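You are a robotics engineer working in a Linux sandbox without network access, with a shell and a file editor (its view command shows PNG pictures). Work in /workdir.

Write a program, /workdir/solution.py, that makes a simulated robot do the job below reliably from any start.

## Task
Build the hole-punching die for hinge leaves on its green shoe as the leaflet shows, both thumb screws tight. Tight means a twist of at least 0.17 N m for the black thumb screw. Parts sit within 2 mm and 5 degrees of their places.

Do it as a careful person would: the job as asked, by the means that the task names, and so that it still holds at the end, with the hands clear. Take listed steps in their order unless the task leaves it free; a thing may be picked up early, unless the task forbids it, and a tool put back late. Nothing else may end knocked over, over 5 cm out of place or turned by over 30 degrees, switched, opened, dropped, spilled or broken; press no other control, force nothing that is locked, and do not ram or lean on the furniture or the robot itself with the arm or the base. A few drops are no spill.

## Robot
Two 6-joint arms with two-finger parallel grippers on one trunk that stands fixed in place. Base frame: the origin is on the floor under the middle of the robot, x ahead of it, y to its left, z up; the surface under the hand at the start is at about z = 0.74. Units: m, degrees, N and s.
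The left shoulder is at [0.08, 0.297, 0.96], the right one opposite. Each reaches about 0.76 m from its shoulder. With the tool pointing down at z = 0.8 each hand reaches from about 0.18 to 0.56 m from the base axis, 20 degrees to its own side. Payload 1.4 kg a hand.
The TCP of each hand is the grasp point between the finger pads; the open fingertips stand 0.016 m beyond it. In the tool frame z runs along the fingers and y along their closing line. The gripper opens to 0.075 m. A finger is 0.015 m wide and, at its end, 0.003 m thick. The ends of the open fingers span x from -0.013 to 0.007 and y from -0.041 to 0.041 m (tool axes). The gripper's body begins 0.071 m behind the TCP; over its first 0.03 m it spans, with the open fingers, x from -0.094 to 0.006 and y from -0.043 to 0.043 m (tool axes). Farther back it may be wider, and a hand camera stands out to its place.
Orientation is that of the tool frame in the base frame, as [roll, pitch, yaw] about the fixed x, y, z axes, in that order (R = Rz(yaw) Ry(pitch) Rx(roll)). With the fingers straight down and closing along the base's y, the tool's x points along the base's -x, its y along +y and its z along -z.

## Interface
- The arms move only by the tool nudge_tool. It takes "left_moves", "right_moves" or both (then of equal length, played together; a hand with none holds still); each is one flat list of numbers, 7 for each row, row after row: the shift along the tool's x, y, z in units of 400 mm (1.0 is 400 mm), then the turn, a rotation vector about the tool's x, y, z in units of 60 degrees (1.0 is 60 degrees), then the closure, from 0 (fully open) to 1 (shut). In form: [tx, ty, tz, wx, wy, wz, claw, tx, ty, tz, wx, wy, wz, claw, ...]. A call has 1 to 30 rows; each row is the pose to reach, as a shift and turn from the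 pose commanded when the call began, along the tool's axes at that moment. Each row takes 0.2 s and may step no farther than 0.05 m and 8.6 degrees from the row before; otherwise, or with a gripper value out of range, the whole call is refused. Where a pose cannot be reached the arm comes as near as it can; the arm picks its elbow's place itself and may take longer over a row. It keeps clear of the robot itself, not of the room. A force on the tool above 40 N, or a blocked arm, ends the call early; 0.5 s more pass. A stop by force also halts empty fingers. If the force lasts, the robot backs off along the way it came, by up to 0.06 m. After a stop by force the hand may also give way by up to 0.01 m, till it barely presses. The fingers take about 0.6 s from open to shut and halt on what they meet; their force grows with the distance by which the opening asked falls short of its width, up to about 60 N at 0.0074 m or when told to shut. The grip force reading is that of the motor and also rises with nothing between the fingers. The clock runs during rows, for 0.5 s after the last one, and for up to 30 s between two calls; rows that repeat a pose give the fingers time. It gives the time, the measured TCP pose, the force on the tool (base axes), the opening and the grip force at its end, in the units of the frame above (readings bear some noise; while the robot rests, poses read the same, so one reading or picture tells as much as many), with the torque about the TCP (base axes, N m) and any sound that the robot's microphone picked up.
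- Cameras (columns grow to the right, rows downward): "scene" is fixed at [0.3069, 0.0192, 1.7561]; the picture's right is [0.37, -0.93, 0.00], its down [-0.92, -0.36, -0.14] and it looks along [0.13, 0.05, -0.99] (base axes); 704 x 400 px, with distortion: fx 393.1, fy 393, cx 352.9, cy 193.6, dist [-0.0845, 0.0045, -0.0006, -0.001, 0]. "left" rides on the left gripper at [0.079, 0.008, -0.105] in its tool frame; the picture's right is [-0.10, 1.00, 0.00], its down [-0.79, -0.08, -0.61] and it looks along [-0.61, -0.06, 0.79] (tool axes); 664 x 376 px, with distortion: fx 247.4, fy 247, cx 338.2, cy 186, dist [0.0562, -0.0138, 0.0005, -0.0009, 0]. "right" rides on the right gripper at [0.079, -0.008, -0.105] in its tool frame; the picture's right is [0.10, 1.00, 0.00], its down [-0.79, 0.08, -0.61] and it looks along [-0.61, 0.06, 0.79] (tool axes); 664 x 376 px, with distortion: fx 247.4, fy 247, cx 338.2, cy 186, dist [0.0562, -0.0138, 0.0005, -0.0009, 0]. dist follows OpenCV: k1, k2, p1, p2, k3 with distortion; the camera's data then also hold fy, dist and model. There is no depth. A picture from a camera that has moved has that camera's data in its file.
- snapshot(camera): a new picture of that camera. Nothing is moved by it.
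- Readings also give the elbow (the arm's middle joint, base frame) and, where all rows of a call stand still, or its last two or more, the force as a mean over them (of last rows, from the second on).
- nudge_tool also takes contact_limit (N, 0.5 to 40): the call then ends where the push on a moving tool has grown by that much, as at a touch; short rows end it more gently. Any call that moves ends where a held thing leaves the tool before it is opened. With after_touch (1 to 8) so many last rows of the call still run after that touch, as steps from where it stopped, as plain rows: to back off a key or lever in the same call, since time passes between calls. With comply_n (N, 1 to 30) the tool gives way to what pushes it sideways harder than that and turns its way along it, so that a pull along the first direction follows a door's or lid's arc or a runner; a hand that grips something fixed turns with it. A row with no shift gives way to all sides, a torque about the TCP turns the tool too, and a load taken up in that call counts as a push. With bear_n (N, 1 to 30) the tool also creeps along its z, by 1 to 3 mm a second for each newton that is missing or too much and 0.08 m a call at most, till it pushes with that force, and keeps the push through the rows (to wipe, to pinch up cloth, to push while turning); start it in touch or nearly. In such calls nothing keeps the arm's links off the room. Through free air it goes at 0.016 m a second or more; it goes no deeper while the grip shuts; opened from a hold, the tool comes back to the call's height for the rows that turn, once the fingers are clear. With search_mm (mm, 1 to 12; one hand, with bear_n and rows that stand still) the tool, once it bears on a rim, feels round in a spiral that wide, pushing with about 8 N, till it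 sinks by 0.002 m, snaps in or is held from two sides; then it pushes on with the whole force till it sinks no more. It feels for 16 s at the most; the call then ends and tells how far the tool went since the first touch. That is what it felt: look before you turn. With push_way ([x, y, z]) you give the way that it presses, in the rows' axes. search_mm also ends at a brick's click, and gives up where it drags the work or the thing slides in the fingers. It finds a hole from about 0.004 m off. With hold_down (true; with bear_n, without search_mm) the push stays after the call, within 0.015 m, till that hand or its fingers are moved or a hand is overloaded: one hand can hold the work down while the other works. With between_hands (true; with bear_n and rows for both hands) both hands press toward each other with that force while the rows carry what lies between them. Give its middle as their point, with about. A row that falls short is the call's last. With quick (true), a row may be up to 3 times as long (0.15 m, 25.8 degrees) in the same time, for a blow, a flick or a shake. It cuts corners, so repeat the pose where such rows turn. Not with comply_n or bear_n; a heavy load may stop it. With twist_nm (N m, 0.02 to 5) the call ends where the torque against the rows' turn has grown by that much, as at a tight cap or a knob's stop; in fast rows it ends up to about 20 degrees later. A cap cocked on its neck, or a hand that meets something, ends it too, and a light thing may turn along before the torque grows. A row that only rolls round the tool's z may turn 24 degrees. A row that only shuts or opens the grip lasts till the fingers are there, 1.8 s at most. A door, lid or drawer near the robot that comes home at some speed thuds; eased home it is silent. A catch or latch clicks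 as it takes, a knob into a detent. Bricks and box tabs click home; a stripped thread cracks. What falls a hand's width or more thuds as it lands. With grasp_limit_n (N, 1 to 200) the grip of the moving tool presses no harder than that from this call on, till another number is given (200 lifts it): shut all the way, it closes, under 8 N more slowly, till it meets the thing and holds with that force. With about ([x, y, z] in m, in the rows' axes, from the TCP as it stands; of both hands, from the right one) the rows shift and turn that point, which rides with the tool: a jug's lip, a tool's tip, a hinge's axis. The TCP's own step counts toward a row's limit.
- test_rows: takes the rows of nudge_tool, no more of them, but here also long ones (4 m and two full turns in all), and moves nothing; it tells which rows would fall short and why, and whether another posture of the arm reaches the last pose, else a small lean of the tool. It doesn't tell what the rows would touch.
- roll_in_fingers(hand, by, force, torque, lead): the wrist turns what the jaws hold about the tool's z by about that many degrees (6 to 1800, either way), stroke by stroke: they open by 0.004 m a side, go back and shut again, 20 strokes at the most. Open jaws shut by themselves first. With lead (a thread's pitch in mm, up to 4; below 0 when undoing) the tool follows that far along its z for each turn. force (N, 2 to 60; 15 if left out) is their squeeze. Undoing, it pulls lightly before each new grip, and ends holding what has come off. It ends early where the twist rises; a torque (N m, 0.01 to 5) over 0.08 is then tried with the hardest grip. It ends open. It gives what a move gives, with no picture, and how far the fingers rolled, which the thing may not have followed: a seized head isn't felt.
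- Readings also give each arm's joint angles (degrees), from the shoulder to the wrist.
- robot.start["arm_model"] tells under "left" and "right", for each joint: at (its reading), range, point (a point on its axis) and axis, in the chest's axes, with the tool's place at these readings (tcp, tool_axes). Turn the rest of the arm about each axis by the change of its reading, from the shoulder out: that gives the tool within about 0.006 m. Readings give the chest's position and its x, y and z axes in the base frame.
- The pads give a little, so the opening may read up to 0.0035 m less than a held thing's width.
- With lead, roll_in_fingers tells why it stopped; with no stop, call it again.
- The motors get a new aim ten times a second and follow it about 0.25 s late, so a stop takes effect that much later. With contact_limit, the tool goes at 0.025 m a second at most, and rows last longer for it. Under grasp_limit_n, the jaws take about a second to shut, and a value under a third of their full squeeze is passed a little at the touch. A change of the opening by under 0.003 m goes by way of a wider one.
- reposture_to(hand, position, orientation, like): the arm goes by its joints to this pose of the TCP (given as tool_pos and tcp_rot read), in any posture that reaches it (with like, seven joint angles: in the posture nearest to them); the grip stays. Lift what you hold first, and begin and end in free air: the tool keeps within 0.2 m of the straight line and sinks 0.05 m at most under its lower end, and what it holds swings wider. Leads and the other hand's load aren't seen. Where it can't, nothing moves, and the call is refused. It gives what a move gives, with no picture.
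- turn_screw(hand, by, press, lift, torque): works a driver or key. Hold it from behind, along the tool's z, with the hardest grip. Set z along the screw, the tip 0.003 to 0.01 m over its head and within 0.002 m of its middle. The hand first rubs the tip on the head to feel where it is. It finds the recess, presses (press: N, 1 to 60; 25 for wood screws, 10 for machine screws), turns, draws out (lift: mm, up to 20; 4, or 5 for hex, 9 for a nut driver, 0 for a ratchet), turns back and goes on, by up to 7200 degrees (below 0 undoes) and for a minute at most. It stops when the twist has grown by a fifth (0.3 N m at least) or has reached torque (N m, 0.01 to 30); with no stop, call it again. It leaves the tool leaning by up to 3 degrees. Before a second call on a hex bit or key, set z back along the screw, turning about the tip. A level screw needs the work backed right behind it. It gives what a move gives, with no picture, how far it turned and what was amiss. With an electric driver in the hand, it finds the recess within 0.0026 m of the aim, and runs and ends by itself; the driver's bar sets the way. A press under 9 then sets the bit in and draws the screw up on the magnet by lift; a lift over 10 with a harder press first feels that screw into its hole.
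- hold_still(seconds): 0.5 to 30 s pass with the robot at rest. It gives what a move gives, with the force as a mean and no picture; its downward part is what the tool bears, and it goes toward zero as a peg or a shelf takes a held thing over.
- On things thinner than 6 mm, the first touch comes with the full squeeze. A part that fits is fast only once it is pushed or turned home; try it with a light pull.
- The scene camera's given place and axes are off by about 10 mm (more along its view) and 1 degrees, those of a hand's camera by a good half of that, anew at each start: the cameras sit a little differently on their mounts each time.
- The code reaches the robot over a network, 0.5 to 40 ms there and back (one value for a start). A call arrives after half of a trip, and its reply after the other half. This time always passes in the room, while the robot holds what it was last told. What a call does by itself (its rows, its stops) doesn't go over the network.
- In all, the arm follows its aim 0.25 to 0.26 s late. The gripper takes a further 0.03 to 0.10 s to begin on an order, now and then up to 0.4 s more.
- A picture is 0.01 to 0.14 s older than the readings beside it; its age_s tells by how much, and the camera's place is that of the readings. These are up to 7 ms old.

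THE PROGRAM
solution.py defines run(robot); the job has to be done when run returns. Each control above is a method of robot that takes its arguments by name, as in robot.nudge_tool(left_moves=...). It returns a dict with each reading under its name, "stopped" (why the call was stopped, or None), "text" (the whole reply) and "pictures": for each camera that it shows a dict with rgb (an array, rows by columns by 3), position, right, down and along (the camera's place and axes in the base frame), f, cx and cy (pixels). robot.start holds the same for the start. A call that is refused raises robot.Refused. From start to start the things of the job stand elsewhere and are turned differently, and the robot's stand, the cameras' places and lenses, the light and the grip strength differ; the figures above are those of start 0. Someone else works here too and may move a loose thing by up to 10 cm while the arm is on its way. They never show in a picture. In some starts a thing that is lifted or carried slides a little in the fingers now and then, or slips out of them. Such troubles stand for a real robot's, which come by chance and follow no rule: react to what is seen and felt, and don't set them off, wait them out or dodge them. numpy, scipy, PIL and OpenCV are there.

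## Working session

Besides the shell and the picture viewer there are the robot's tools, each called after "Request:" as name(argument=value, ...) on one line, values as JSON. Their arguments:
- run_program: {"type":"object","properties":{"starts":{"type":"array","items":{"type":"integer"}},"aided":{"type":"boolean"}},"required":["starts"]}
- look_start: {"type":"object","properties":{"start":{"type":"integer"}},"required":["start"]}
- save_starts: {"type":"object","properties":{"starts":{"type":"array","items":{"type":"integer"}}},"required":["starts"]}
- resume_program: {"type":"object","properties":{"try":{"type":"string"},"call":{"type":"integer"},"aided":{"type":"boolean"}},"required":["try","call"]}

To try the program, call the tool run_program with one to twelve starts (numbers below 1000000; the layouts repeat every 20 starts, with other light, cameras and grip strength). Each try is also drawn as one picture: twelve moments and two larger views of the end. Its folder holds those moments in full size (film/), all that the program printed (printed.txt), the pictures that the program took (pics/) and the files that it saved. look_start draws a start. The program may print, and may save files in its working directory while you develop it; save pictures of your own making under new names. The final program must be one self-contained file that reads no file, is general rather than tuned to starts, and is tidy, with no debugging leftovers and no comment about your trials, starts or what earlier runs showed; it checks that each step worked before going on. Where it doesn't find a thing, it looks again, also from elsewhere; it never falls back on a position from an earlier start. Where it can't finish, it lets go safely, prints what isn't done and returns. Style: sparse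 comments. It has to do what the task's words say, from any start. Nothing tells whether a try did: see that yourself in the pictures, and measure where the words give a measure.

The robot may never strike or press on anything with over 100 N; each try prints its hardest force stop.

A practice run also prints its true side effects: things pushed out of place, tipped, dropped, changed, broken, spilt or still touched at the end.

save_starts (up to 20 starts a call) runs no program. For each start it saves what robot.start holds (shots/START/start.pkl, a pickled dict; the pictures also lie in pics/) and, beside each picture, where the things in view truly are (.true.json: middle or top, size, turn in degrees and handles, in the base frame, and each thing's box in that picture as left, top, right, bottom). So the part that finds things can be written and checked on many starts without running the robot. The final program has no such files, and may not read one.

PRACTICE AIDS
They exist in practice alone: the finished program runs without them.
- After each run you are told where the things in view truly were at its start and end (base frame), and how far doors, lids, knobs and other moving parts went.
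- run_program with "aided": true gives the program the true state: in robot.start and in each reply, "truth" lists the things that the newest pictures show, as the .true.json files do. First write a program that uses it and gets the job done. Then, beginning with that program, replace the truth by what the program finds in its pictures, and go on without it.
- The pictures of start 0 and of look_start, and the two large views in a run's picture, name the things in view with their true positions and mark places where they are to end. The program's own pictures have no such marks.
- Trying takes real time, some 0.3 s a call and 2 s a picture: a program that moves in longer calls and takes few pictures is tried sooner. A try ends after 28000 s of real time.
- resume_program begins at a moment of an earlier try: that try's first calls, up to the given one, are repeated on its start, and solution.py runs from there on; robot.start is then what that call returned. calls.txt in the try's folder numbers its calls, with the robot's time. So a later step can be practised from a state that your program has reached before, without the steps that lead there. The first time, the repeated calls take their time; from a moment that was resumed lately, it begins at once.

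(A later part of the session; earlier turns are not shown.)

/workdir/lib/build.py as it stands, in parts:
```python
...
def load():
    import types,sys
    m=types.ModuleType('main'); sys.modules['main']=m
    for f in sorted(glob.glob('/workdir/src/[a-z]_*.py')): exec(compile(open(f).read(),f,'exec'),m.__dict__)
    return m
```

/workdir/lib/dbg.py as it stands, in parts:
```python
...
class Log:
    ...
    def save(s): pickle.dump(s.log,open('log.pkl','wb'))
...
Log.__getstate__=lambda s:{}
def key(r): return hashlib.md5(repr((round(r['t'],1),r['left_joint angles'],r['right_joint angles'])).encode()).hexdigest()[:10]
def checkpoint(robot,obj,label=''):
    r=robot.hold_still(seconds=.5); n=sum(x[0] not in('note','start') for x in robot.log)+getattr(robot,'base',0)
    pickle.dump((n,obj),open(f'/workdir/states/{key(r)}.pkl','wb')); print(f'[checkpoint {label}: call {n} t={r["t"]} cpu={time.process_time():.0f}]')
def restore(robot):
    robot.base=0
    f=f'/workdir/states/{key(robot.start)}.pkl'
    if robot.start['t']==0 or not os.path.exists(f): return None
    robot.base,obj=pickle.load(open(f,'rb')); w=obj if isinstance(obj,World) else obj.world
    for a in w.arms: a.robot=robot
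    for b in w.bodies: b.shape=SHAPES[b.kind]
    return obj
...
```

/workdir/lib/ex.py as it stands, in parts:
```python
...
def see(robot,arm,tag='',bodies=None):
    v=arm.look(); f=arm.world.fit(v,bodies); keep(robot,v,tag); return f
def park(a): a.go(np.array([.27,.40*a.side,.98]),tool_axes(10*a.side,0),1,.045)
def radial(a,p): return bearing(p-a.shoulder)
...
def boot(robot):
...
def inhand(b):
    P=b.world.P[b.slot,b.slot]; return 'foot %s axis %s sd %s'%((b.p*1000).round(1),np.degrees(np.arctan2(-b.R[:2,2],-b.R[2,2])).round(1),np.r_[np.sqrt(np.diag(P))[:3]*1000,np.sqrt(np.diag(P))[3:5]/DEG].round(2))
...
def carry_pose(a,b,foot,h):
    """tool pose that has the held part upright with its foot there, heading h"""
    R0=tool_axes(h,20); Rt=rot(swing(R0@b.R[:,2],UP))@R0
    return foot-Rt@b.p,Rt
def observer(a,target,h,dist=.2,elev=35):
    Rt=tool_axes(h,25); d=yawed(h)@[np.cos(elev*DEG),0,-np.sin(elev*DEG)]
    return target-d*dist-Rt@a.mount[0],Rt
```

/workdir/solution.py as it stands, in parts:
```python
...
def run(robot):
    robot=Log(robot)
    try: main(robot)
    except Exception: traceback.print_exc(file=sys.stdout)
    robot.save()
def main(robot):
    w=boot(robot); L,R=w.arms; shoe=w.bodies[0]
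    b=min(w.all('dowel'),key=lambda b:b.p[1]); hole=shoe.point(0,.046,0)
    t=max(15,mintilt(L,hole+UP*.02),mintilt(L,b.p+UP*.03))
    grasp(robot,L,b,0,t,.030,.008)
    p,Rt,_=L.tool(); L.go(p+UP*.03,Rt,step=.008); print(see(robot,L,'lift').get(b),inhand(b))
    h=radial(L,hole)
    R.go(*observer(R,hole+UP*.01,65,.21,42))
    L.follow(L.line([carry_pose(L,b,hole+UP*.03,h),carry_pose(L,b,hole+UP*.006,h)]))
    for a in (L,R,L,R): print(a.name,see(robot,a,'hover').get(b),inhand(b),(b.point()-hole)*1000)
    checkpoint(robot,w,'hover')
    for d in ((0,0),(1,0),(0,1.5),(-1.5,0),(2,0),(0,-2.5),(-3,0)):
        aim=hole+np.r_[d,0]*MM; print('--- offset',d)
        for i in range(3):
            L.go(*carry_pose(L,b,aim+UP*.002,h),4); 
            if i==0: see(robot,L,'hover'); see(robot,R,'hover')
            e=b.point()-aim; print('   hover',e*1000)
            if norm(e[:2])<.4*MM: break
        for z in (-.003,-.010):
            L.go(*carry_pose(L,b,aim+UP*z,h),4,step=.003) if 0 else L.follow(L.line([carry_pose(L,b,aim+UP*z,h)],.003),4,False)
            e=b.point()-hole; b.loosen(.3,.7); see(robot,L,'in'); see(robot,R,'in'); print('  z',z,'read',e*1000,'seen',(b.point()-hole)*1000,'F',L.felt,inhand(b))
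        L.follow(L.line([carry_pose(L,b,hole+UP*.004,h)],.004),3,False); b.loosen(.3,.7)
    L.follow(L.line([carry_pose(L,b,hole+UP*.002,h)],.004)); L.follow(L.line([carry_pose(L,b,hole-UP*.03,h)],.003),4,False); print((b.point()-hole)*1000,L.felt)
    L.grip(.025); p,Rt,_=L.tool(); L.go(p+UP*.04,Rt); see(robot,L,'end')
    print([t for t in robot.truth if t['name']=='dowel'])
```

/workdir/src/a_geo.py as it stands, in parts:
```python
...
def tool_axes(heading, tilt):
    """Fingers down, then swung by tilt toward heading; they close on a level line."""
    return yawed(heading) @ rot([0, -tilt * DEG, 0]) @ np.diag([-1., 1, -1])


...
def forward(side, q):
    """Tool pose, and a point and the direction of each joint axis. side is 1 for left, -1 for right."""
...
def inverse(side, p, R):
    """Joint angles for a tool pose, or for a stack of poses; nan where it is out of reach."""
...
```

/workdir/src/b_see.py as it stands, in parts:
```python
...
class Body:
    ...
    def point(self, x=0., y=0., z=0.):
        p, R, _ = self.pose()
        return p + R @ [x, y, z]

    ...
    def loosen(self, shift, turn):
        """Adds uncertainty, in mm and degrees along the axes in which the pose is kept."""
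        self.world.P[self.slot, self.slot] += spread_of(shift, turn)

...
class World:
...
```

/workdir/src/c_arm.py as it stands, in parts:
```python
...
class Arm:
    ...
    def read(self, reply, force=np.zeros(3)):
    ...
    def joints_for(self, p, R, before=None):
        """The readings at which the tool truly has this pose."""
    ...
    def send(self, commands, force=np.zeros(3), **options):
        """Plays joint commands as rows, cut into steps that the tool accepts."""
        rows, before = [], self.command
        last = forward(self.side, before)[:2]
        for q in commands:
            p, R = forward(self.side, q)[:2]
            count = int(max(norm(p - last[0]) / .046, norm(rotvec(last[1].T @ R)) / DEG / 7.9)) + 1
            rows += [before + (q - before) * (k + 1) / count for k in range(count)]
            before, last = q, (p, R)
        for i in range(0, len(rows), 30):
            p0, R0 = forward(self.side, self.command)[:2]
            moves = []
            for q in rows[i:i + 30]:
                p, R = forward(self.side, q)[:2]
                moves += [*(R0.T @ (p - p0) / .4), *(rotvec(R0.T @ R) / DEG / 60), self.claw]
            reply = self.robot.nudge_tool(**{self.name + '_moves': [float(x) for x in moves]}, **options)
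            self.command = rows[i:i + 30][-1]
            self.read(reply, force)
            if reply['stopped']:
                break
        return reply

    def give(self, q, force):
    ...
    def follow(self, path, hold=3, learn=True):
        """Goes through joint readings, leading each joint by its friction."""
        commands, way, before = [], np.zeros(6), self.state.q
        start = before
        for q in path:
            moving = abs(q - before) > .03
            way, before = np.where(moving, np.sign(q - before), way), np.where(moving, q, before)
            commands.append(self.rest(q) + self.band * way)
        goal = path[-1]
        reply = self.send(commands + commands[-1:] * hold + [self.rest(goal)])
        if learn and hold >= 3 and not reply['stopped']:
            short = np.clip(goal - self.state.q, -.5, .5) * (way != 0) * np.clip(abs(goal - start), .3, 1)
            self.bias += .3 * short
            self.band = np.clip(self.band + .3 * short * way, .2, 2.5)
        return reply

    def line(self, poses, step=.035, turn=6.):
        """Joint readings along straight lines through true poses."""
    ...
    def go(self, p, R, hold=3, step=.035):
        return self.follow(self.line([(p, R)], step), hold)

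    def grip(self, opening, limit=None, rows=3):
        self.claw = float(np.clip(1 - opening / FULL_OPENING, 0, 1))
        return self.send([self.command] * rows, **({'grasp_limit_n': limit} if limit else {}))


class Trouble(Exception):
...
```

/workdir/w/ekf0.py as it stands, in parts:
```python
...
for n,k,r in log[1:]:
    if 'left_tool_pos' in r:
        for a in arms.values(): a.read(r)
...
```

View /workdir/w/a.png

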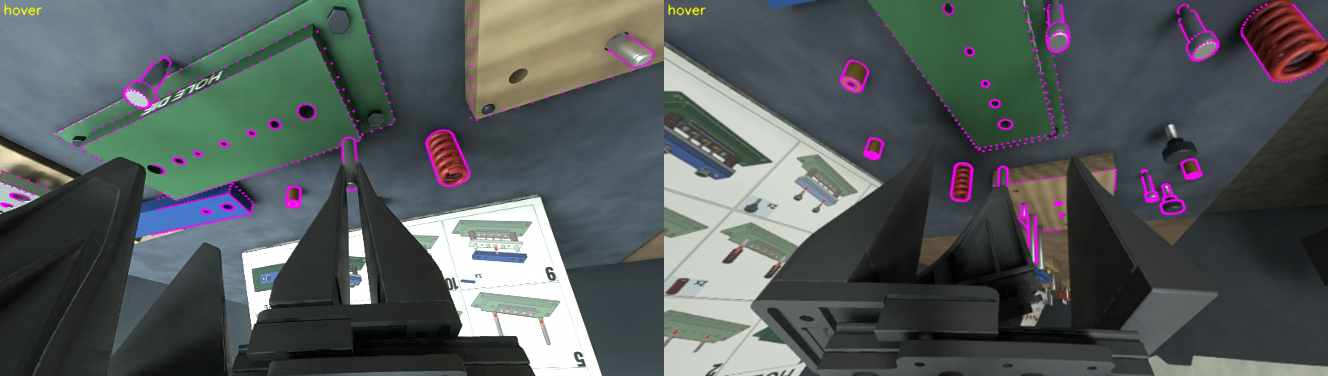

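```bash
cd /workdir
python3 - <<'E'
f='/workdir/src/c_arm.py'; s=open(f).read()
s=s.replace("""            if reply['stopped']:
                break
        return reply
""","""            if reply['stopped'] or 'out of reach' in reply['text']:
                raise Trouble(reply['stopped'] or 'a row fell short: ' + reply['text'])
        return reply
""")
s=s.replace("if learn and hold >= 3 and not reply['stopped']:","if learn and hold >= 3:")
open(f,'w').write(s)
f='/workdir/solution.py'; s=open(f).read()
s=s.replace("R.go(*observer(R,hole+UP*.01,65,.21,42))","R.grip(.02,rows=1); R.go(*observer(R,hole+UP*.01,65,.31,36))")
s=s.replace("""            L.go(*carry_pose(L,b,aim+UP*z,h),4,step=.003) if 0 else L.follow""","""            L.follow""")
s=s.replace("""            e=b.point()-aim; print('   hover',e*1000)
            if norm(e[:2])<.4*MM: break
""","""            e=b.point()-aim
            if norm(e[:2])<.4*MM: break
        print('   hover',i,(b.point()-hole)*1000)
""").replace("'read',e*1000,'seen',(b.point()-hole)*1000,'F',L.felt,inhand(b))","'read',(e*1000).round(1),'seen',((b.point()-hole)*1000).round(1),'F',L.felt,inhand(b)[:44])")
open(f,'w').write(s)
f='/workdir/lib/ex.py'; s=open(f).read()
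s=s.replace("Rt=tool_axes(h,25); d=","Rt=tool_axes(h,38); d=")
open(f,'w').write(s)
f='/workdir/lib/dbg.py'; s=open(f).read()
s+='''
class Quiet:
    """send prints to out.txt so that the tool reply stays short"""
    def __enter__(s):
        import sys; s.old=sys.stdout; sys.stdout=open('out.txt','w',buffering=1)
    def __exit__(s,*a):
        import sys; sys.stdout.close(); sys.stdout=s.old
'''
open(f,'w').write(s)
f='/workdir/solution.py'; s=open(f).read()
s=s.replace("""    try: main(robot)
    except Exception: traceback.print_exc(file=sys.stdout)
""","""    with Quiet():
        try: main(robot)
        except Exception: traceback.print_exc(file=sys.stdout)
""")
open(f,'w').write(s)
E
```

```text
(no output)
```

Request:
run_program(starts=[0], aided=true)

```text
start 0: the program ran to its end; ended at 148 s after 126 calls; force stops 0; side effects: none; picture: runs/010_start0/film.png
truly, at the start (base frame, m): guide pillar middle [0.535, 0.38, 0.794], turned -90.0 degrees; dowel middle [0.535, 0.27, 0.766], turned -90.0 degrees; red die spring middle [0.327, 0.079, 0.763], turned 47.0 degrees; guide pillar middle [0.535, 0.32, 0.794], turned -90.0 degrees; dowel middle [0.535, 0.225, 0.766], turned -90.0 degrees; red die spring middle [0.594, 0.181, 0.763], turned 21.0 degrees; black die plate middle [0.416, -0.271, 0.763], turned -92.0 degrees; gold die bush middle [0.325, 0.253, 0.749], turned 68.0 degrees; hole punch middle [0.37, 0.261, 0.76], turned 102.0 degrees; gold die bush middle [0.606, 0.023, 0.749], turned 16.0 degrees; hole punch middle [0.449, 0.025, 0.76], turned -137.0 degrees; gold die bush middle [0.666, 0.104, 0.749], turned -34.0 degrees; hole punch middle [0.375, 0.056, 0.76], turned 165.0 degrees; silver punch plate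 middle [0.485, -0.247, 0.763], turned -86.0 degrees; blue top plate middle [0.57, -0.114, 0.754], turned -99.0 degrees; black thumb screw middle [0.338, 0.311, 0.759], turned 18.0 degrees
truly, at the end (base frame, m): guide pillar middle [0.535, 0.38, 0.794], turned -90.0 degrees; dowel middle [0.535, 0.27, 0.766], turned -90.0 degrees; red die spring middle [0.327, 0.079, 0.763], turned 47.0 degrees; guide pillar middle [0.535, 0.32, 0.794], turned -90.0 degrees; dowel middle [0.518, 0.072, 0.766], turned -88.0 degrees; red die spring middle [0.594, 0.181, 0.763], turned 21.0 degrees; black die plate middle [0.416, -0.271, 0.763], turned -92.0 degrees; gold die bush middle [0.325, 0.253, 0.749], turned 68.0 degrees; hole punch middle [0.37, 0.261, 0.76], turned 102.0 degrees; gold die bush middle [0.606, 0.023, 0.749], turned 16.0 degrees; hole punch middle [0.449, 0.025, 0.76], turned -137.0 degrees; gold die bush middle [0.666, 0.104, 0.749], turned -34.0 degrees; hole punch middle [0.375, 0.056, 0.76], turned 165.0 degrees; silver punch plate middle [0.485, -0.247, 0.763], turned -86.0 degrees; blue top plate middle [0.57, -0.114, 0.754], turned -99.0 degrees; black thumb screw middle [0.338, 0.311, 0.759], turned 18.0 degrees
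```

```bash
cd /workdir; tail -n +11 runs/010_start0/out.txt | cut -c1-200
```

```text
[checkpoint survey: call 21 t=32.3 cpu=3]
 fit 0.6580267278941538
 fit 0.7672495366474041 [-2.204  1.787 -1.717]
   [0.163 1.135 0.703]
 opening 0.0066 50.1
  foot [ 7.4 -0.  37.7] axis [15.2 -0. ] sd [0.75 0.22 0.53 0.44 1.03]
0.6858512292731204 foot [ 7.4  0.  37.9] axis [15.2  0. ] sd [0.37 0.15 0.48 0.41 0.72]
left 0.5387861641721161 foot [ 7.5 -0.  37.8] axis [15.1 -0. ] sd [0.33 0.14 0.48 0.41 0.65] [-1.168 -2.663  6.51 ]
right 0.5365665124687188 foot [ 7.6 -0.1 37.7] axis [15.1 -0. ] sd [0.27 0.14 0.35 0.41 0.61] [-1.291 -2.612  6.585]
left 0.5500291939170976 foot [ 7.6 -0.1 37.7] axis [15.1 -0.1] sd [0.26 0.13 0.35 0.4  0.56] [-1.305 -2.635  6.599]
right 0.5546930141345574 foot [ 7.6 -0.1 37.7] axis [15.1 -0.1] sd [0.24 0.13 0.31 0.4  0.54] [-1.33  -2.628  6.59 ]
[checkpoint hover: call 37 t=53.8 cpu=5]
--- offset (0, 0)
   hover 2 [1.619 1.438 2.393]
  z -0.003 read [1.4 2.1 0.1] seen [1.9 2.8 0.3] F [ 0.3 -0.5  1.8] foot [ 7.6 -0.2 37.7] axis [14.9 -0.1] sd [0
  z -0.01 read [ 1.5  1.3 -0.3] seen [1.9 2.3 0.2] F [-3.7  1.1  2.9] foot [ 7.7 -0.2 37.5] axis [14.7 -0.2] sd [0
--- offset (1, 0)
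   hover 2 [2.305 0.629 3.348]
  z -0.003 read [0.5 1.1 0.4] seen [0.7 1.4 0.2] F [0.4 0.1 1.6] foot [ 7.7 -0.2 37.7] axis [15.1 -0.4] sd [0
  z -0.01 read [ 1.   1.6 -0.3] seen [1.  1.3 0. ] F [-1.3  0.2  1.9] foot [ 7.7 -0.3 37.6] axis [15.1 -0.7] sd [0
--- offset (0, 1.5)
   hover 2 [1.605 0.943 4.371]
  z -0.003 read [-0.4  1.9  0.2] seen [-0.3  1.5  0.1] F [-0.6 -0.2  1.9] foot [ 7.4 -0.2 37.9] axis [15.2 -0.6] sd [0
  z -0.01 read [-0.2  1.3 -0.5] seen [-0.1  1.3 -0.2] F [-3.7  1.7  4.7] foot [ 7.4 -0.2 38. ] axis [15.  -0.5] sd [0
--- offset (-1.5, 0)
   hover 2 [-2.638  1.481  1.218]
  z -0.003 read [-2.2  1.3  0.3] seen [-2.5  1.5  0. ] F [ 1.7 -0.5  1.9] foot [ 7.5 -0.3 38. ] axis [15.3 -0.7] sd [0
  z -0.01 read [-2.4  0.7 -0.3] seen [-2.3  1.1 -0.2] F [ 0.  -0.7  4.1] foot [ 7.5 -0.3 38.1] axis [15.4 -0.7] sd [0
--- offset (2, 0)
   hover 2 [1.821 0.723 0.181]
  z -0.003 read [1.8 0.5 0.1] seen [1.8 0.6 0. ] F [ 1.8 -0.3  1.7] foot [ 7.6 -0.3 38. ] axis [15.4 -0.7] sd [0
  z -0.01 read [ 1.8  0.5 -0.5] seen [ 2.   0.4 -0.2] F [-0.4  0.3  4.1] foot [ 7.6 -0.3 38. ] axis [15.6 -0.7] sd [0
--- offset (0, -2.5)
   hover 2 [-0.105 -2.884  1.748]
  z -0.003 read [ 0.5 -1.7 -0.1] seen [ 0.4 -2.1  0.2] F [-3.4  2.   1.7] foot [ 7.6 -0.2 37.9] axis [15.5 -0.6] sd [0
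  z -0.01 read [ 0.8 -2.3 -0.1] seen [ 0.7 -2.3  0.1] F [-1.7  1.3  3.8] foot [ 7.7 -0.2 37.8] axis [15.4 -0.4] sd [0
--- offset (-3, 0)
   hover 2 [-2.247 -0.295  2.265]
  z -0.003 read [-2.3 -0.2  0.3] seen [-2.1 -0.   0. ] F [-3.2  0.9  2.2] foot [ 7.6 -0.2 38.1] axis [15.7 -0.4] sd [0
  z -0.01 read [-1.8 -0.2 -0.2] seen [-1.8 -0.2 -0.2] F [ 1.6 -0.3  5.6] foot [ 7.7 -0.2 38.1] axis [15.6 -0.3] sd [0
[-1.56  -0.504 -1.804] [-3.3  1.2 11. ]
[{'name': 'dowel', 'centre': [0.518, 0.072, 0.766], 'size': [0.008, 0.008, 0.036], 'yaw': -88.0, 'tilt': 90, 'foot_top_z': [0.76, 0.772]}]
```

```bash
cd /workdir; cat > solution.py <<'E'
import sys; sys.path.insert(0,'/workdir/lib')
from ex import *
def run(robot):
    robot=Log(robot)
    with Quiet():
        try: main(robot)
        except Exception: traceback.print_exc(file=sys.stdout)
    robot.save()
def head(r): return (r['stopped'],[l for l in r['text'].split('\n') if not l.startswith(('t:','left_','right_','chest','left joints'))])
def main(robot):
    w=boot(robot); L,R=w.arms; shoe=w.bodies[0]; b=L.held; hole=shoe.point(0,.046,0); h=radial(L,hole)
    for d in ((0,0),(2,0),(0,2.5),(-3,0),(0,-2)):
        aim=hole+np.r_[d,0]*MM; print('--- offset',d)
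        L.go(*carry_pose(L,b,aim+UP*.002,h),3); see(robot,L,'hover'); print('hover',(b.point()-hole)*1000)
        t0=robot.log[-3][2]['t'] if 't' in robot.log[-3][2] else 0
        r=robot.nudge_tool(left_moves=[0,0,0,0,0,0,L.claw]*3,bear_n=8,search_mm=4,push_way=[float(x) for x in -b.R[:,2]]); L.read(r); print(r['t']-t0,head(r))
        e=b.point()-hole; b.loosen(.5,1.5); see(robot,L,'in'); see(robot,R,'in'); print('  read',(e*1000).round(1),'seen',((b.point()-hole)*1000).round(1),'F',L.felt,inhand(b)[:44])
        L.command=L.state.q+L.bias
        L.follow(L.line([carry_pose(L,b,b.point()*[1,1,0]+UP*(hole[2]+.03),h)],.004),3,False); b.loosen(.3,.7); print('  up',(b.point()-hole)*1000)
        q=L.state.q+L.bias; p,Rt=forward(1,q)[:2]
        r=robot.reposture_to(hand='left',position=[float(x) for x in p],orientation=[float(x) for x in Rotation.from_matrix(Rt).as_euler('xyz',degrees=True)]); L.read(r); L.command=q; print('  repost',r['t'],head(r),L.state.q-q)
        see(robot,L,'up')
E
```

```text
(no output)
```

Request:
resume_program(try="010_start0", call=37, aided=false)

```text
start 0: the program ran to its end; ended at 54 s after 0 calls; force stops 0; side effects: die dowel is still touched; picture: runs/011_start0/film.png
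truly, at the start (base frame, m): guide pillar middle [0.535, 0.38, 0.794], turned -90.0 degrees; dowel middle [0.535, 0.27, 0.766], turned -90.0 degrees; red die spring middle [0.327, 0.079, 0.763], turned 47.0 degrees; guide pillar middle [0.535, 0.32, 0.794], turned -90.0 degrees; dowel middle [0.535, 0.225, 0.766], turned -90.0 degrees; red die spring middle [0.594, 0.181, 0.763], turned 21.0 degrees; black die plate middle [0.416, -0.271, 0.763], turned -92.0 degrees; gold die bush middle [0.325, 0.253, 0.749], turned 68.0 degrees; hole punch middle [0.37, 0.261, 0.76], turned 102.0 degrees; gold die bush middle [0.606, 0.023, 0.749], turned 16.0 degrees; hole punch middle [0.449, 0.025, 0.76], turned -137.0 degrees; gold die bush middle [0.666, 0.104, 0.749], turned -34.0 degrees; hole punch middle [0.375, 0.056, 0.76], turned 165.0 degrees; silver punch plate middle [0.485, -0.247, 0.763], turned -86.0 degrees; blue top plate middle [0.57, -0.114, 0.754], turned -99.0 degrees; black thumb screw middle [0.338, 0.311, 0.759], turned 18.0 degrees
truly, at the end (base frame, m): guide pillar middle [0.535, 0.38, 0.794], turned -90.0 degrees; dowel middle [0.535, 0.27, 0.766], turned -90.0 degrees; red die spring middle [0.327, 0.079, 0.763], turned 47.0 degrees; guide pillar middle [0.535, 0.32, 0.794], turned -90.0 degrees; dowel middle [0.505, 0.068, 0.788], turned -118.0 degrees; red die spring middle [0.594, 0.181, 0.763], turned 21.0 degrees; black die plate middle [0.416, -0.271, 0.763], turned -92.0 degrees; gold die bush middle [0.325, 0.253, 0.749], turned 68.0 degrees; hole punch middle [0.37, 0.261, 0.76], turned 102.0 degrees; gold die bush middle [0.606, 0.023, 0.749], turned 16.0 degrees; hole punch middle [0.449, 0.025, 0.76], turned -137.0 degrees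; gold die bush middle [0.666, 0.104, 0.749], turned -34.0 degrees; hole punch middle [0.375, 0.056, 0.76], turned 165.0 degrees; silver punch plate middle [0.485, -0.247, 0.763], turned -86.0 degrees; blue top plate middle [0.57, -0.114, 0.754], turned -99.0 degrees; black thumb screw middle [0.338, 0.311, 0.759], turned 18.0 degrees
```

```bash
cd /workdir; cat $(ls -d runs/011*)/out.txt | cut -c1-420
```

```text
Traceback (most recent call last):
  File "solution.py", line 6, in run
    try: main(robot)
         ~~~~^^^^^^^
  File "solution.py", line 11, in main
    w=boot(robot); L,R=w.arms; shoe=w.bodies[0]; b=L.held; hole=shoe.point(0,.046,0); h=radial(L,hole)
  File "/workdir/lib/ex.py", line 13, in boot
    w=World(); L,R=Arm(robot,w,'left'),Arm(robot,w,'right'); shoe=seed(w,robot.start['truth'])
                                                                         ~~~~~~~~~~~^^^^^^^^^
KeyError: 'truth'
```

```bash
cd /workdir; python3 - <<'E'
import sys; sys.path.insert(0,'lib')
from dbg import *
a=pickle.load(open('runs/011_start0/log.pkl','rb'))[0][2]
b=[x for x in pickle.load(open('runs/010_start0/log.pkl','rb')) if x[0]!='note'][37][2]
for k in ('t','left_joint angles','right_joint angles','left_tool_pos'): print(a[k],b[k])
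print(list(a)); import shutil; shutil.copy(f'states/{key(b)}.pkl','runs/010_start0/ck_37.pkl')
f='/workdir/lib/dbg.py'; s=open(f).read()
s=s.replace("open(f'/workdir/states/{key(r)}.pkl','wb')","open(f'ck_{n}.pkl','wb')")
s=s.replace("""    f=f'/workdir/states/{key(robot.start)}.pkl'
    if robot.start['t']==0 or not os.path.exists(f): return None
""","""    if robot.start['t']==0: return None
    f='/workdir/runs/%s/ck_%s.pkl'%tuple(open('/workdir/resume.txt').read().split())
""")
s=s.replace("    for a in w.arms: a.robot=robot\n","    for a in w.arms: a.robot=robot; q=a.state.q; a.read(robot.start); print('resume diff',a.state.q-q)\n    if hasattr(obj,'robot'): obj.robot=robot\n")
open(f,'w').write(s)
E
echo 010_start0 37 > resume.txt; rm -rf states
```

```text
53.8 53.8
[27.7, 53.0, 0.0, 66.2, 44.3, 89.4, -1.0] [27.8, 53.2, 0.0, 65.9, 44.4, 89.6, -1.2]
[29.0, 22.4, 0.0, 96.5, 27.3, 68.1, -27.7] [29.0, 22.4, 0.0, 96.5, 27.4, 68.1, -27.7]
[0.5022, 0.0672, 0.8084] [0.5029, 0.0664, 0.8086]
['stopped', 'text', 't', 'left_tool_pos', 'left_tcp_rot', 'left_wrist_force', 'left_mean force', 'left_torque', 'left_grip_width', 'left_grasp_force', 'left_joint angles', 'left_elbow', 'right_tool_pos', 'right_tcp_rot', 'right_wrist_force', 'right_mean force', 'right_torque', 'right_grip_width', 'right_grasp_force', 'right_joint angles', 'right_elbow', 'chest position', 'chest axes', 'pictures', 'arm_model']
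```

Request:
resume_program(try="010_start0", call=37)

```text
start 0: the program ran to its end; ended at 174 s after 40 calls; force stops 0; side effects: die dowel is still touched; picture: runs/012_start0/film.png
truly, at the start (base frame, m): guide pillar middle [0.535, 0.38, 0.794], turned -90.0 degrees; dowel middle [0.535, 0.27, 0.766], turned -90.0 degrees; red die spring middle [0.327, 0.079, 0.763], turned 47.0 degrees; guide pillar middle [0.535, 0.32, 0.794], turned -90.0 degrees; dowel middle [0.535, 0.225, 0.766], turned -90.0 degrees; red die spring middle [0.594, 0.181, 0.763], turned 21.0 degrees; black die plate middle [0.416, -0.271, 0.763], turned -92.0 degrees; gold die bush middle [0.325, 0.253, 0.749], turned 68.0 degrees; hole punch middle [0.37, 0.261, 0.76], turned 102.0 degrees; gold die bush middle [0.606, 0.023, 0.749], turned 16.0 degrees; hole punch middle [0.449, 0.025, 0.76], turned -137.0 degrees; gold die bush middle [0.666, 0.104, 0.749], turned -34.0 degrees; hole punch middle [0.375, 0.056, 0.76], turned 165.0 degrees; silver punch plate middle [0.485, -0.247, 0.763], turned -86.0 degrees; blue top plate middle [0.57, -0.114, 0.754], turned -99.0 degrees; black thumb screw middle [0.338, 0.311, 0.759], turned 18.0 degrees
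truly, at the end (base frame, m): guide pillar middle [0.535, 0.38, 0.794], turned -90.0 degrees; dowel middle [0.535, 0.27, 0.766], turned -90.0 degrees; red die spring middle [0.327, 0.079, 0.763], turned 47.0 degrees; guide pillar middle [0.535, 0.32, 0.794], turned -90.0 degrees; dowel middle [0.508, 0.07, 0.779], turned -127.0 degrees; red die spring middle [0.594, 0.181, 0.763], turned 21.0 degrees; black die plate middle [0.416, -0.271, 0.763], turned -92.0 degrees; gold die bush middle [0.325, 0.253, 0.749], turned 68.0 degrees; hole punch middle [0.37, 0.261, 0.76], turned 102.0 degrees; gold die bush middle [0.606, 0.023, 0.749], turned 16.0 degrees; hole punch middle [0.449, 0.025, 0.76], turned -137.0 degrees; gold die bush middle [0.666, 0.104, 0.749], turned -34.0 degrees; hole punch middle [0.375, 0.056, 0.76], turned 165.0 degrees; silver punch plate middle [0.485, -0.247, 0.763], turned -86.0 degrees; blue top plate middle [0.57, -0.114, 0.754], turned -99.0 degrees; black thumb screw middle [0.338, 0.311, 0.759], turned 18.0 degrees
```

```bash
cd /workdir; cat $(ls -d runs/012*)/out.txt | cut -c1-420
```

```text
resume diff [-0.115 -0.186  0.381 -0.14  -0.108  0.224]
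resume diff [ 0.004  0.061  0.011 -0.106  0.004  0.003]
--- offset (0, 0)
hover [1.924 3.444 2.786]
19.4 (None, ['the left tool went since the first touch: [0.0005, 0.0001, -0.0003]'])
  read [11.2 -0.8 -4.2] seen [11.6 -1.3 -2.3] F [-1.85  0.75  8.2 ] foot [ 8.  -0.1 37.8] axis [14.4 -0.7] sd [0
  up [ 1.27   6.156 -1.306]
  repost 79.0 (None, []) [-0.016  0.186  0.186 -0.09  -0.188 -0.026]
--- offset (2, 0)
hover [ 2.471  5.116 -0.2  ]
19.299999999999997 (None, ['the left tool went since the first touch: [0.0001, 0.0002, -0.0005]'])
  read [13.8  0.  -4.9] seen [14.7 -1.8 -2.6] F [-0.77  0.2   8.13] foot [ 7.7 -0.4 37.7] axis [15.8 -1.5] sd [0
  up [-5.395 12.319 -2.224]
  repost 104.2 (None, []) [ 0.011  0.132  0.328 -0.106 -0.091 -0.001]
--- offset (0, 2.5)
hover [-0.375  3.243  0.848]
19.299999999999997 (None, ['the left tool went since the first touch: [0.0003, 0.0002, -0.0005]'])
  read [10.7 -1.6 -3.4] seen [11.  -2.6 -1.9] F [-1.2   0.4   8.23] foot [ 7.4 -0.5 37.1] axis [14.3 -2.5] sd [0
  up [-5.993  9.603 -2.05 ]
  repost 129.3 (None, []) [ 0.053  0.115  0.199  0.032 -0.05  -0.003]
--- offset (-3, 0)
hover [-1.278  3.17   2.487]
13.900000000000006 ('stopped in row 3 (left hand): it sank and bears again, or is held from two sides; the commanded pose is now the measured one', ['the left tool went since the first touch: [-0.0006, -0.0014, -0.0102]', 'stopped in row 3 (left hand): it sank and bears again, or is held from two sides; the commanded pose is now the measured one'])
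  read [  0.9   0.8 -12.6] seen [  0.6  -0.6 -12. ] F [-1.56  0.28  7.55] foot [ 6.9 -0.5 36.8] axis [12.9 -2.4] sd [0
  up [-1.914  1.481 25.328]
  repost 149.5 (None, []) [-0.031  0.269  0.265 -0.128 -0.072 -0.021]
--- offset (0, -2)
hover [-0.591 -0.412  2.465]
19.0 (None, ['the left tool went since the first touch: [0.0004, 0.0, -0.0003]'])
  read [11.  -5.7 -3. ] seen [11.1 -6.5 -1. ] F [-1.44  0.47  8.18] foot [ 7.1 -0.5 36.3] axis [12.8 -2.2] sd [0
  up [ 0.687  0.371 -1.66 ]
  repost 174.1 (None, []) [ 0.068  0.102  0.362 -0.103 -0.054 -0.043]
```

```bash
cd /workdir; cat > w/steps.py <<'E'
import sys; sys.path.insert(0,'/workdir/lib')
from dbg import *
def calls(run,side):
    log=[x for x in pickle.load(open(f'/workdir/runs/{run}/log.pkl','rb')) if x[0]!='note']
    class R: start=log[0][2]
    a=Arm(R,World(),side); cmd=a.command; out=[]
    for i,(n,k,r) in enumerate(log[1:]):
        if 'left_tool_pos' not in r: continue
        q0=a.state.q; a.read(r)
        if side+'_moves' in k:
            m=np.array(k[side+'_moves']).reshape(-1,7); p,Rm=forward(a.side,cmd)[:2]
            C=np.array([inverse(a.side,p+Rm@x[:3]*.4,Rm@rot(x[3:6]*60*DEG)) for x in m]); out.append((i+1,q0,cmd,C,a.state.q)); cmd=C[-1]
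    return out
if __name__=='__main__':
    np.set_printoptions(precision=2,floatmode='fixed',sign=' ')
    for i,q0,c0,C,q in calls(sys.argv[1],sys.argv[2]):
        if int(sys.argv[3])<i<int(sys.argv[4]): print(i,len(C),'hold-q0',(C[-2]-q0)[:5],'moved',(q-q0)[:5],'hold-q',(C[-2]-q)[:5],'neut-q',(C[-1]-q)[:5])
E
python3 w/steps.py 010_start0 left 30 100
```

```text
32 10 hold-q0 [18.66  6.78 -7.40  1.56 -3.16] moved [18.55  5.64 -8.53  2.75 -2.78] hold-q [ 0.11  1.14  1.12 -1.19 -0.38] neut-q [-0.34 -0.43  0.30 -0.41  0.23]
38 6 hold-q0 [-1.07  1.44  1.45 -1.93  0.75] moved [-0.67  0.05  1.23 -1.19  0.13] hold-q [-0.40  1.39  0.22 -0.74  0.62] neut-q [-0.03 -0.14 -0.76  0.19  0.07]
41 6 hold-q0 [ 0.60  1.49 -1.86  1.29 -0.58] moved [ 0.23  0.20 -1.05  0.71 -0.04] hold-q [ 0.37  1.29 -0.80  0.59 -0.54] neut-q [ 0.03 -0.26  0.07 -0.28  0.01]
42 6 hold-q0 [ 0.41  1.30  0.96 -1.18 -0.55] moved [-0.03  0.05  0.30 -0.43  0.03] hold-q [ 0.44  1.24  0.67 -0.74 -0.58] neut-q [ 0.08 -0.31 -0.13  0.09 -0.02]
43 7 hold-q0 [ 0.48  1.65  1.12 -1.56 -0.59] moved [-0.06 -0.06  0.62 -0.65 -0.04] hold-q [ 0.54  1.71  0.50 -0.91 -0.55] neut-q [ 0.16  0.15 -0.31 -0.08  0.02]
46 9 hold-q0 [ 0.62  2.47  0.75 -1.76 -0.55] moved [ 0.15  0.09  0.02 -0.15  0.04] hold-q [ 0.47  2.38  0.73 -1.62 -0.59] neut-q [ 0.09  0.82 -0.08 -0.79 -0.03]
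49 6 hold-q0 [ 0.62  1.66 -2.77  2.91  0.10] moved [ 0.17  0.37 -2.12  2.41  0.01] hold-q [ 0.46  1.29 -0.65  0.51  0.08] neut-q [ 0.07 -0.27  0.15 -0.32  0.08]
50 6 hold-q0 [ 0.39  1.68  0.72 -1.29  0.09] moved [-0.06  0.01  0.48 -0.92  0.00] hold-q [ 0.45  1.67  0.24 -0.37  0.09] neut-q [ 0.07  0.11 -0.57  0.45  0.09]
53 6 hold-q0 [ 0.54 -0.26  0.95 -0.97  0.79] moved [ 0.08 -0.02  0.04 -0.07  0.07] hold-q [ 0.46 -0.25  0.91 -0.90  0.72] neut-q [ 0.06 -0.25  0.14 -0.14  0.15]
54 6 hold-q0 [ 0.48 -0.26  1.01 -0.94  0.73] moved [ 0.01 -0.03  0.06 -0.03  0.09] hold-q [ 0.47 -0.23  0.95 -0.92  0.64] neut-q [ 0.06 -0.23  0.13 -0.14  0.07]
55 8 hold-q0 [ 0.49  1.79  1.46 -1.79  0.07] moved [ 0.04  0.06  0.66 -0.46  0.00] hold-q [ 0.46  1.73  0.80 -1.33  0.07] neut-q [ 0.03  0.12 -0.06 -0.53  0.07]
58 9 hold-q0 [ 0.52  2.09  1.78 -2.83  0.71] moved [ 0.08  0.03  0.07 -0.16  0.30] hold-q [ 0.44  2.06  1.70 -2.67  0.40] neut-q [ 0.02  0.44  0.85 -1.87 -0.17]
61 6 hold-q0 [ 0.56 -2.55  0.96  1.06  0.69] moved [ 0.08 -0.23 -0.04  0.67  0.04] hold-q [ 0.48 -2.32  1.00  0.39  0.66] neut-q [ 0.06 -0.71  0.14 -0.41  0.08]
62 6 hold-q0 [-0.58 -2.35  1.52 -1.73 -0.53] moved [-0.10 -0.20  0.53 -0.76 -0.03] hold-q [-0.49 -2.14  1.00 -0.96 -0.50] neut-q [-0.06 -0.53  0.14 -0.16  0.07]
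65 6 hold-q0 [-0.52 -2.42  1.38 -1.29 -0.64] moved [-0.06 -0.40  0.66 -0.35 -0.18] hold-q [-0.46 -2.02  0.72 -0.94 -0.45] neut-q [-0.04 -0.37 -0.21 -0.08  0.12]
66 6 hold-q0 [-0.04 -2.05 -1.15 -0.96  0.71] moved [ 0.01 -0.40 -0.03 -0.32  0.18] hold-q [-0.05 -1.64 -1.12 -0.64  0.54] neut-q [-0.05  0.02 -0.21  0.23 -0.03]
67 8 hold-q0 [-0.05  2.16  1.14 -1.42 -0.61] moved [ 0.06  0.32  0.50 -0.33  0.00] hold-q [-0.11  1.84  0.64 -1.09 -0.61] neut-q [-0.11  0.21 -0.27 -0.25 -0.06]
70 9 hold-q0 [-0.08  2.42  1.19 -2.16 -0.56] moved [-0.06  0.03  0.08 -0.17 -0.09] hold-q [-0.02  2.39  1.11 -1.99 -0.48] neut-q [-0.02  0.76  0.19 -1.14  0.08]
73 6 hold-q0 [ 0.51  1.65 -2.63  2.54 -0.57] moved [ 0.15  0.41 -1.94  1.95 -0.12] hold-q [ 0.36  1.24 -0.70  0.59 -0.45] neut-q [-0.06 -0.39  0.22 -0.26  0.11]
74 6 hold-q0 [ 0.43 -2.29  1.98 -1.76  0.73] moved [-0.06 -0.39  1.64 -1.37  0.22] hold-q [ 0.49 -1.90  0.35 -0.40  0.51] neut-q [ 0.07 -0.27 -0.57  0.45 -0.05]
77 6 hold-q0 [ 0.54 -2.23  0.68 -0.66 -0.74] moved [ 0.06 -0.29  0.48 -0.22 -0.30] hold-q [ 0.48 -1.94  0.21 -0.44 -0.44] neut-q [ 0.05 -0.31 -0.57  0.29  0.11]
78 6 hold-q0 [ 0.49 -1.95 -1.37  1.04  0.68] moved [-0.04 -0.04 -0.17  0.32  0.02] hold-q [ 0.54 -1.91 -1.20  0.72  0.66] neut-q [ 0.09 -0.27 -0.45  0.01  0.12]
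79 7 hold-q0 [ 0.56  1.84  0.75 -1.56  0.66] moved [-0.01  0.08  0.23 -0.40  0.05] hold-q [ 0.57  1.76  0.52 -1.16  0.61] neut-q [ 0.11  0.13 -0.24 -0.47  0.06]
82 9 hold-q0 [ 0.68  2.25  1.22 -2.49  0.93] moved [ 0.19  0.02  0.07 -0.19  0.24] hold-q [ 0.49  2.23  1.14 -2.30  0.69] neut-q [ 0.04  0.60  0.38 -1.61  0.14]
85 6 hold-q0 [-0.01 -0.29 -2.03  1.54  0.68] moved [-0.05 -0.09 -1.61  1.27  0.10] hold-q [ 0.04 -0.20 -0.41  0.27  0.58] neut-q [ 0.04 -0.20  0.35 -0.42  0.03]
86 6 hold-q0 [-0.59  2.05 -1.10 -1.08 -0.56] moved [-0.19  0.32  0.00 -0.89 -0.00] hold-q [-0.40  1.74 -1.10 -0.19 -0.56] neut-q [ 0.06  0.10 -0.33  0.51 -0.01]
89 6 hold-q0 [-0.02  1.72  0.75  0.99 -0.55] moved [ 0.05  0.02  0.63  0.12 -0.11] hold-q [-0.07  1.70  0.12  0.86 -0.44] neut-q [-0.07 -0.01 -0.65  0.22  0.11]
90 6 hold-q0 [-0.03  1.74 -1.43  0.87  0.70] moved [-0.04  0.48 -0.50  0.10  0.22] hold-q [ 0.01  1.26 -0.94  0.78  0.48] neut-q [ 0.01 -0.47 -0.20  0.13 -0.07]
91 7 hold-q0 [-0.02  1.61  0.99 -1.37 -0.64] moved [ 0.07  0.02 -0.02 -0.03 -0.02] hold-q [-0.09  1.59  1.01 -1.34 -0.63] neut-q [-0.09 -0.12  0.29 -0.71 -0.09]
94 9 hold-q0 [-0.05  2.30  1.31 -2.27 -0.69] moved [-0.03  0.07 -0.00 -0.08 -0.01] hold-q [-0.01  2.23  1.31 -2.19 -0.68] neut-q [-0.01  0.52  0.59 -1.55 -0.14]
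97 6 hold-q0 [ 0.52 -2.99  1.36 -0.58 -0.67] moved [ 0.06 -1.05  0.81 -0.00 -0.07] hold-q [ 0.46 -1.94  0.54 -0.58 -0.60] neut-q [ 0.02 -0.23 -0.18  0.05 -0.06]
98 6 hold-q0 [ 0.72  2.00 -1.31 -0.65 -0.52] moved [ 0.25  0.46 -0.03 -0.02  0.09] hold-q [ 0.47  1.53 -1.27 -0.63 -0.61] neut-q [ 0.02 -0.17 -0.55  0.01 -0.07]
```

```bash
cd /workdir; cat > solution.py <<'E'
import sys; sys.path.insert(0,'/workdir/lib')
from ex import *
def run(robot):
    robot=Log(robot)
    with Quiet():
        try: main(robot)
        except Exception: traceback.print_exc(file=sys.stdout)
    robot.save()
def main(robot):
    np.set_printoptions(precision=2,floatmode='fixed',sign=' ')
    w=World(); L,R=Arm(robot,w,'left'),Arm(robot,w,'right'); park(R)
    p=np.array([.5,.07,.86]); Rt=tool_axes(-28,15); L.go(p,Rt); q0=L.joints_for(p,Rt).q; qu=L.joints_for(p+UP*.015,Rt).q; print(q0,qu-q0)
    band=np.array([.42,1.6,.9,.8,.6,.6])
    for j in (0,1,2,3,4):
        e=np.eye(6)[j]; L.send([q0-e*(band+.6)]*3); out=[]; L.send([q0-e*.5+e*band*.4]*2); s=L.state.q.copy()
        for k in range(16):
            c=q0+e*(-.6+band[j]*.8+.1*k); L.send([c]); out.append(c[j]-L.state.q[j])
        print('ramp',j,np.array(out))
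    L.send([q0]*3)
    way=np.sign(q0-qu)*[0,1,1,1,0,0]
    for name,n,hold,neutral in (('fast',3,3,1),('slow',8,2,1),('slow-non',8,2,0)):
        E=[]
        for k in range(6):
            L.send([qu-way*band]*3+[qu]); L.send([qu+(q0-qu)*(i+1)/n+way*band for i in range(n)]+[q0+way*band]*hold+[q0]*neutral); E.append(L.state.q-q0)
        print(name,np.mean(E,0),np.std(E,0))
    rng=np.random.default_rng(0)
    for name,amp in (('dither1',[2.2,-2.2,2,-2,1.8,-1.8,1.6,-1.6,1.4,-1.4,1.2,-1.2,1,-1,0]),('dither2',np.repeat([1.6,-1.45,1.3,-1.2,1.1,-1,.9,-.8,0],2)),('dither3',[1.7,-1.7]*7+[.8,0])):
        E=[]
        for k in range(6):
            g=q0+rng.normal(size=6)*.25; L.send([g+a*band*[1,1,-1,1,1,1] for a in amp]); E.append(L.state.q-g)
        print(name,np.mean(E,0),np.std(E,0))
E
```

```text
(no output)
```

Request:
run_program(starts=[0], aided=true)

```text
start 0: the program ran to its end; ended at 214 s after 147 calls; force stops 0; side effects: none; picture: runs/013_start0/film.png
truly, at the start (base frame, m): guide pillar middle [0.535, 0.38, 0.794], turned -90.0 degrees; dowel middle [0.535, 0.27, 0.766], turned -90.0 degrees; red die spring middle [0.327, 0.079, 0.763], turned 47.0 degrees; guide pillar middle [0.535, 0.32, 0.794], turned -90.0 degrees; dowel middle [0.535, 0.225, 0.766], turned -90.0 degrees; red die spring middle [0.594, 0.181, 0.763], turned 21.0 degrees; black die plate middle [0.416, -0.271, 0.763], turned -92.0 degrees; gold die bush middle [0.325, 0.253, 0.749], turned 68.0 degrees; hole punch middle [0.37, 0.261, 0.76], turned 102.0 degrees; gold die bush middle [0.606, 0.023, 0.749], turned 16.0 degrees; hole punch middle [0.449, 0.025, 0.76], turned -137.0 degrees; gold die bush middle [0.666, 0.104, 0.749], turned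 -34.0 degrees; hole punch middle [0.375, 0.056, 0.76], turned 165.0 degrees; silver punch plate middle [0.485, -0.247, 0.763], turned -86.0 degrees; blue top plate middle [0.57, -0.114, 0.754], turned -99.0 degrees; black thumb screw middle [0.338, 0.311, 0.759], turned 18.0 degrees
truly, at the end (base frame, m): guide pillar middle [0.535, 0.38, 0.794], turned -90.0 degrees; dowel middle [0.535, 0.27, 0.766], turned -90.0 degrees; red die spring middle [0.327, 0.079, 0.763], turned 47.0 degrees; guide pillar middle [0.535, 0.32, 0.794], turned -90.0 degrees; dowel middle [0.535, 0.225, 0.766], turned -90.0 degrees; red die spring middle [0.594, 0.181, 0.763], turned 21.0 degrees; black die plate middle [0.416, -0.271, 0.763], turned -92.0 degrees; gold die bush middle [0.325, 0.253, 0.749], turned 68.0 degrees; hole punch middle [0.37, 0.261, 0.76], turned 102.0 degrees; gold die bush middle [0.606, 0.023, 0.749], turned 16.0 degrees; hole punch middle [0.449, 0.025, 0.76], turned -137.0 degrees; gold die bush middle [0.666, 0.104, 0.749], turned -34.0 degrees; hole punch middle [0.375, 0.056, 0.76], turned 165.0 degrees; silver punch plate middle [0.485, -0.247, 0.763], turned -86.0 degrees; blue top plate middle [0.57, -0.114, 0.754], turned -99.0 degrees; black thumb screw middle [0.338, 0.311, 0.759], turned 18.0 degrees
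```

```bash
cd /workdir; cat $(ls -d runs/013*)/out.txt | cut -c1-420
```

```text
[27.74 50.72 57.54 56.07 90.00 -0.31] [ 0.00 -0.29 -2.93  3.18  0.00  0.00]
ramp 0 [ 0.04  0.11  0.19  0.28  0.37  0.46  0.43  0.42  0.35  0.38  0.44  0.40  0.49  0.41  0.42  0.35]
ramp 1 [ 1.46  1.52  1.65  1.70  1.06  1.13  1.23  1.32  1.41  1.50  1.59  1.68  0.95  1.04  1.15  1.26]
ramp 2 [ 0.19  0.34  0.27  0.14 -0.03 -0.32 -0.32 -0.22 -0.15 -0.02  0.05  0.15 -0.28 -0.26 -0.15 -0.05]
ramp 3 [ 0.46  0.56  0.66  0.72  0.85  0.95  1.02  0.91  0.83  0.94  1.04  1.18  0.95  1.04  1.14  0.88]
ramp 4 [ 0.49  0.59  0.69  0.78  0.57  0.58  0.68  0.79  0.48  0.59  0.68  0.78  0.47  0.59  0.69  0.78]
fast [ 0.07  0.08  0.43 -0.16  0.21 -0.20] [ 0.02  0.21  0.23  0.22  0.01  0.01]
slow [ 0.06  0.01  0.42 -0.14  0.20 -0.20] [ 0.03  0.22  0.41  0.29  0.02  0.01]
slow-non [ 0.06  0.17  0.38 -0.12  0.19 -0.18] [ 0.03  0.19  0.33  0.26  0.01  0.01]
dither1 [ 0.04  0.38  0.45 -0.12  0.13  0.03] [ 0.14  0.19  0.38  0.14  0.03  0.08]
dither2 [-0.00  0.08  0.55 -0.16  0.01 -0.12] [ 0.04  0.15  0.38  0.15  0.03  0.11]
dither3 [ 0.09  0.33  0.06  0.09  0.02 -0.10] [ 0.10  0.27  0.35  0.22  0.06  0.12]
```

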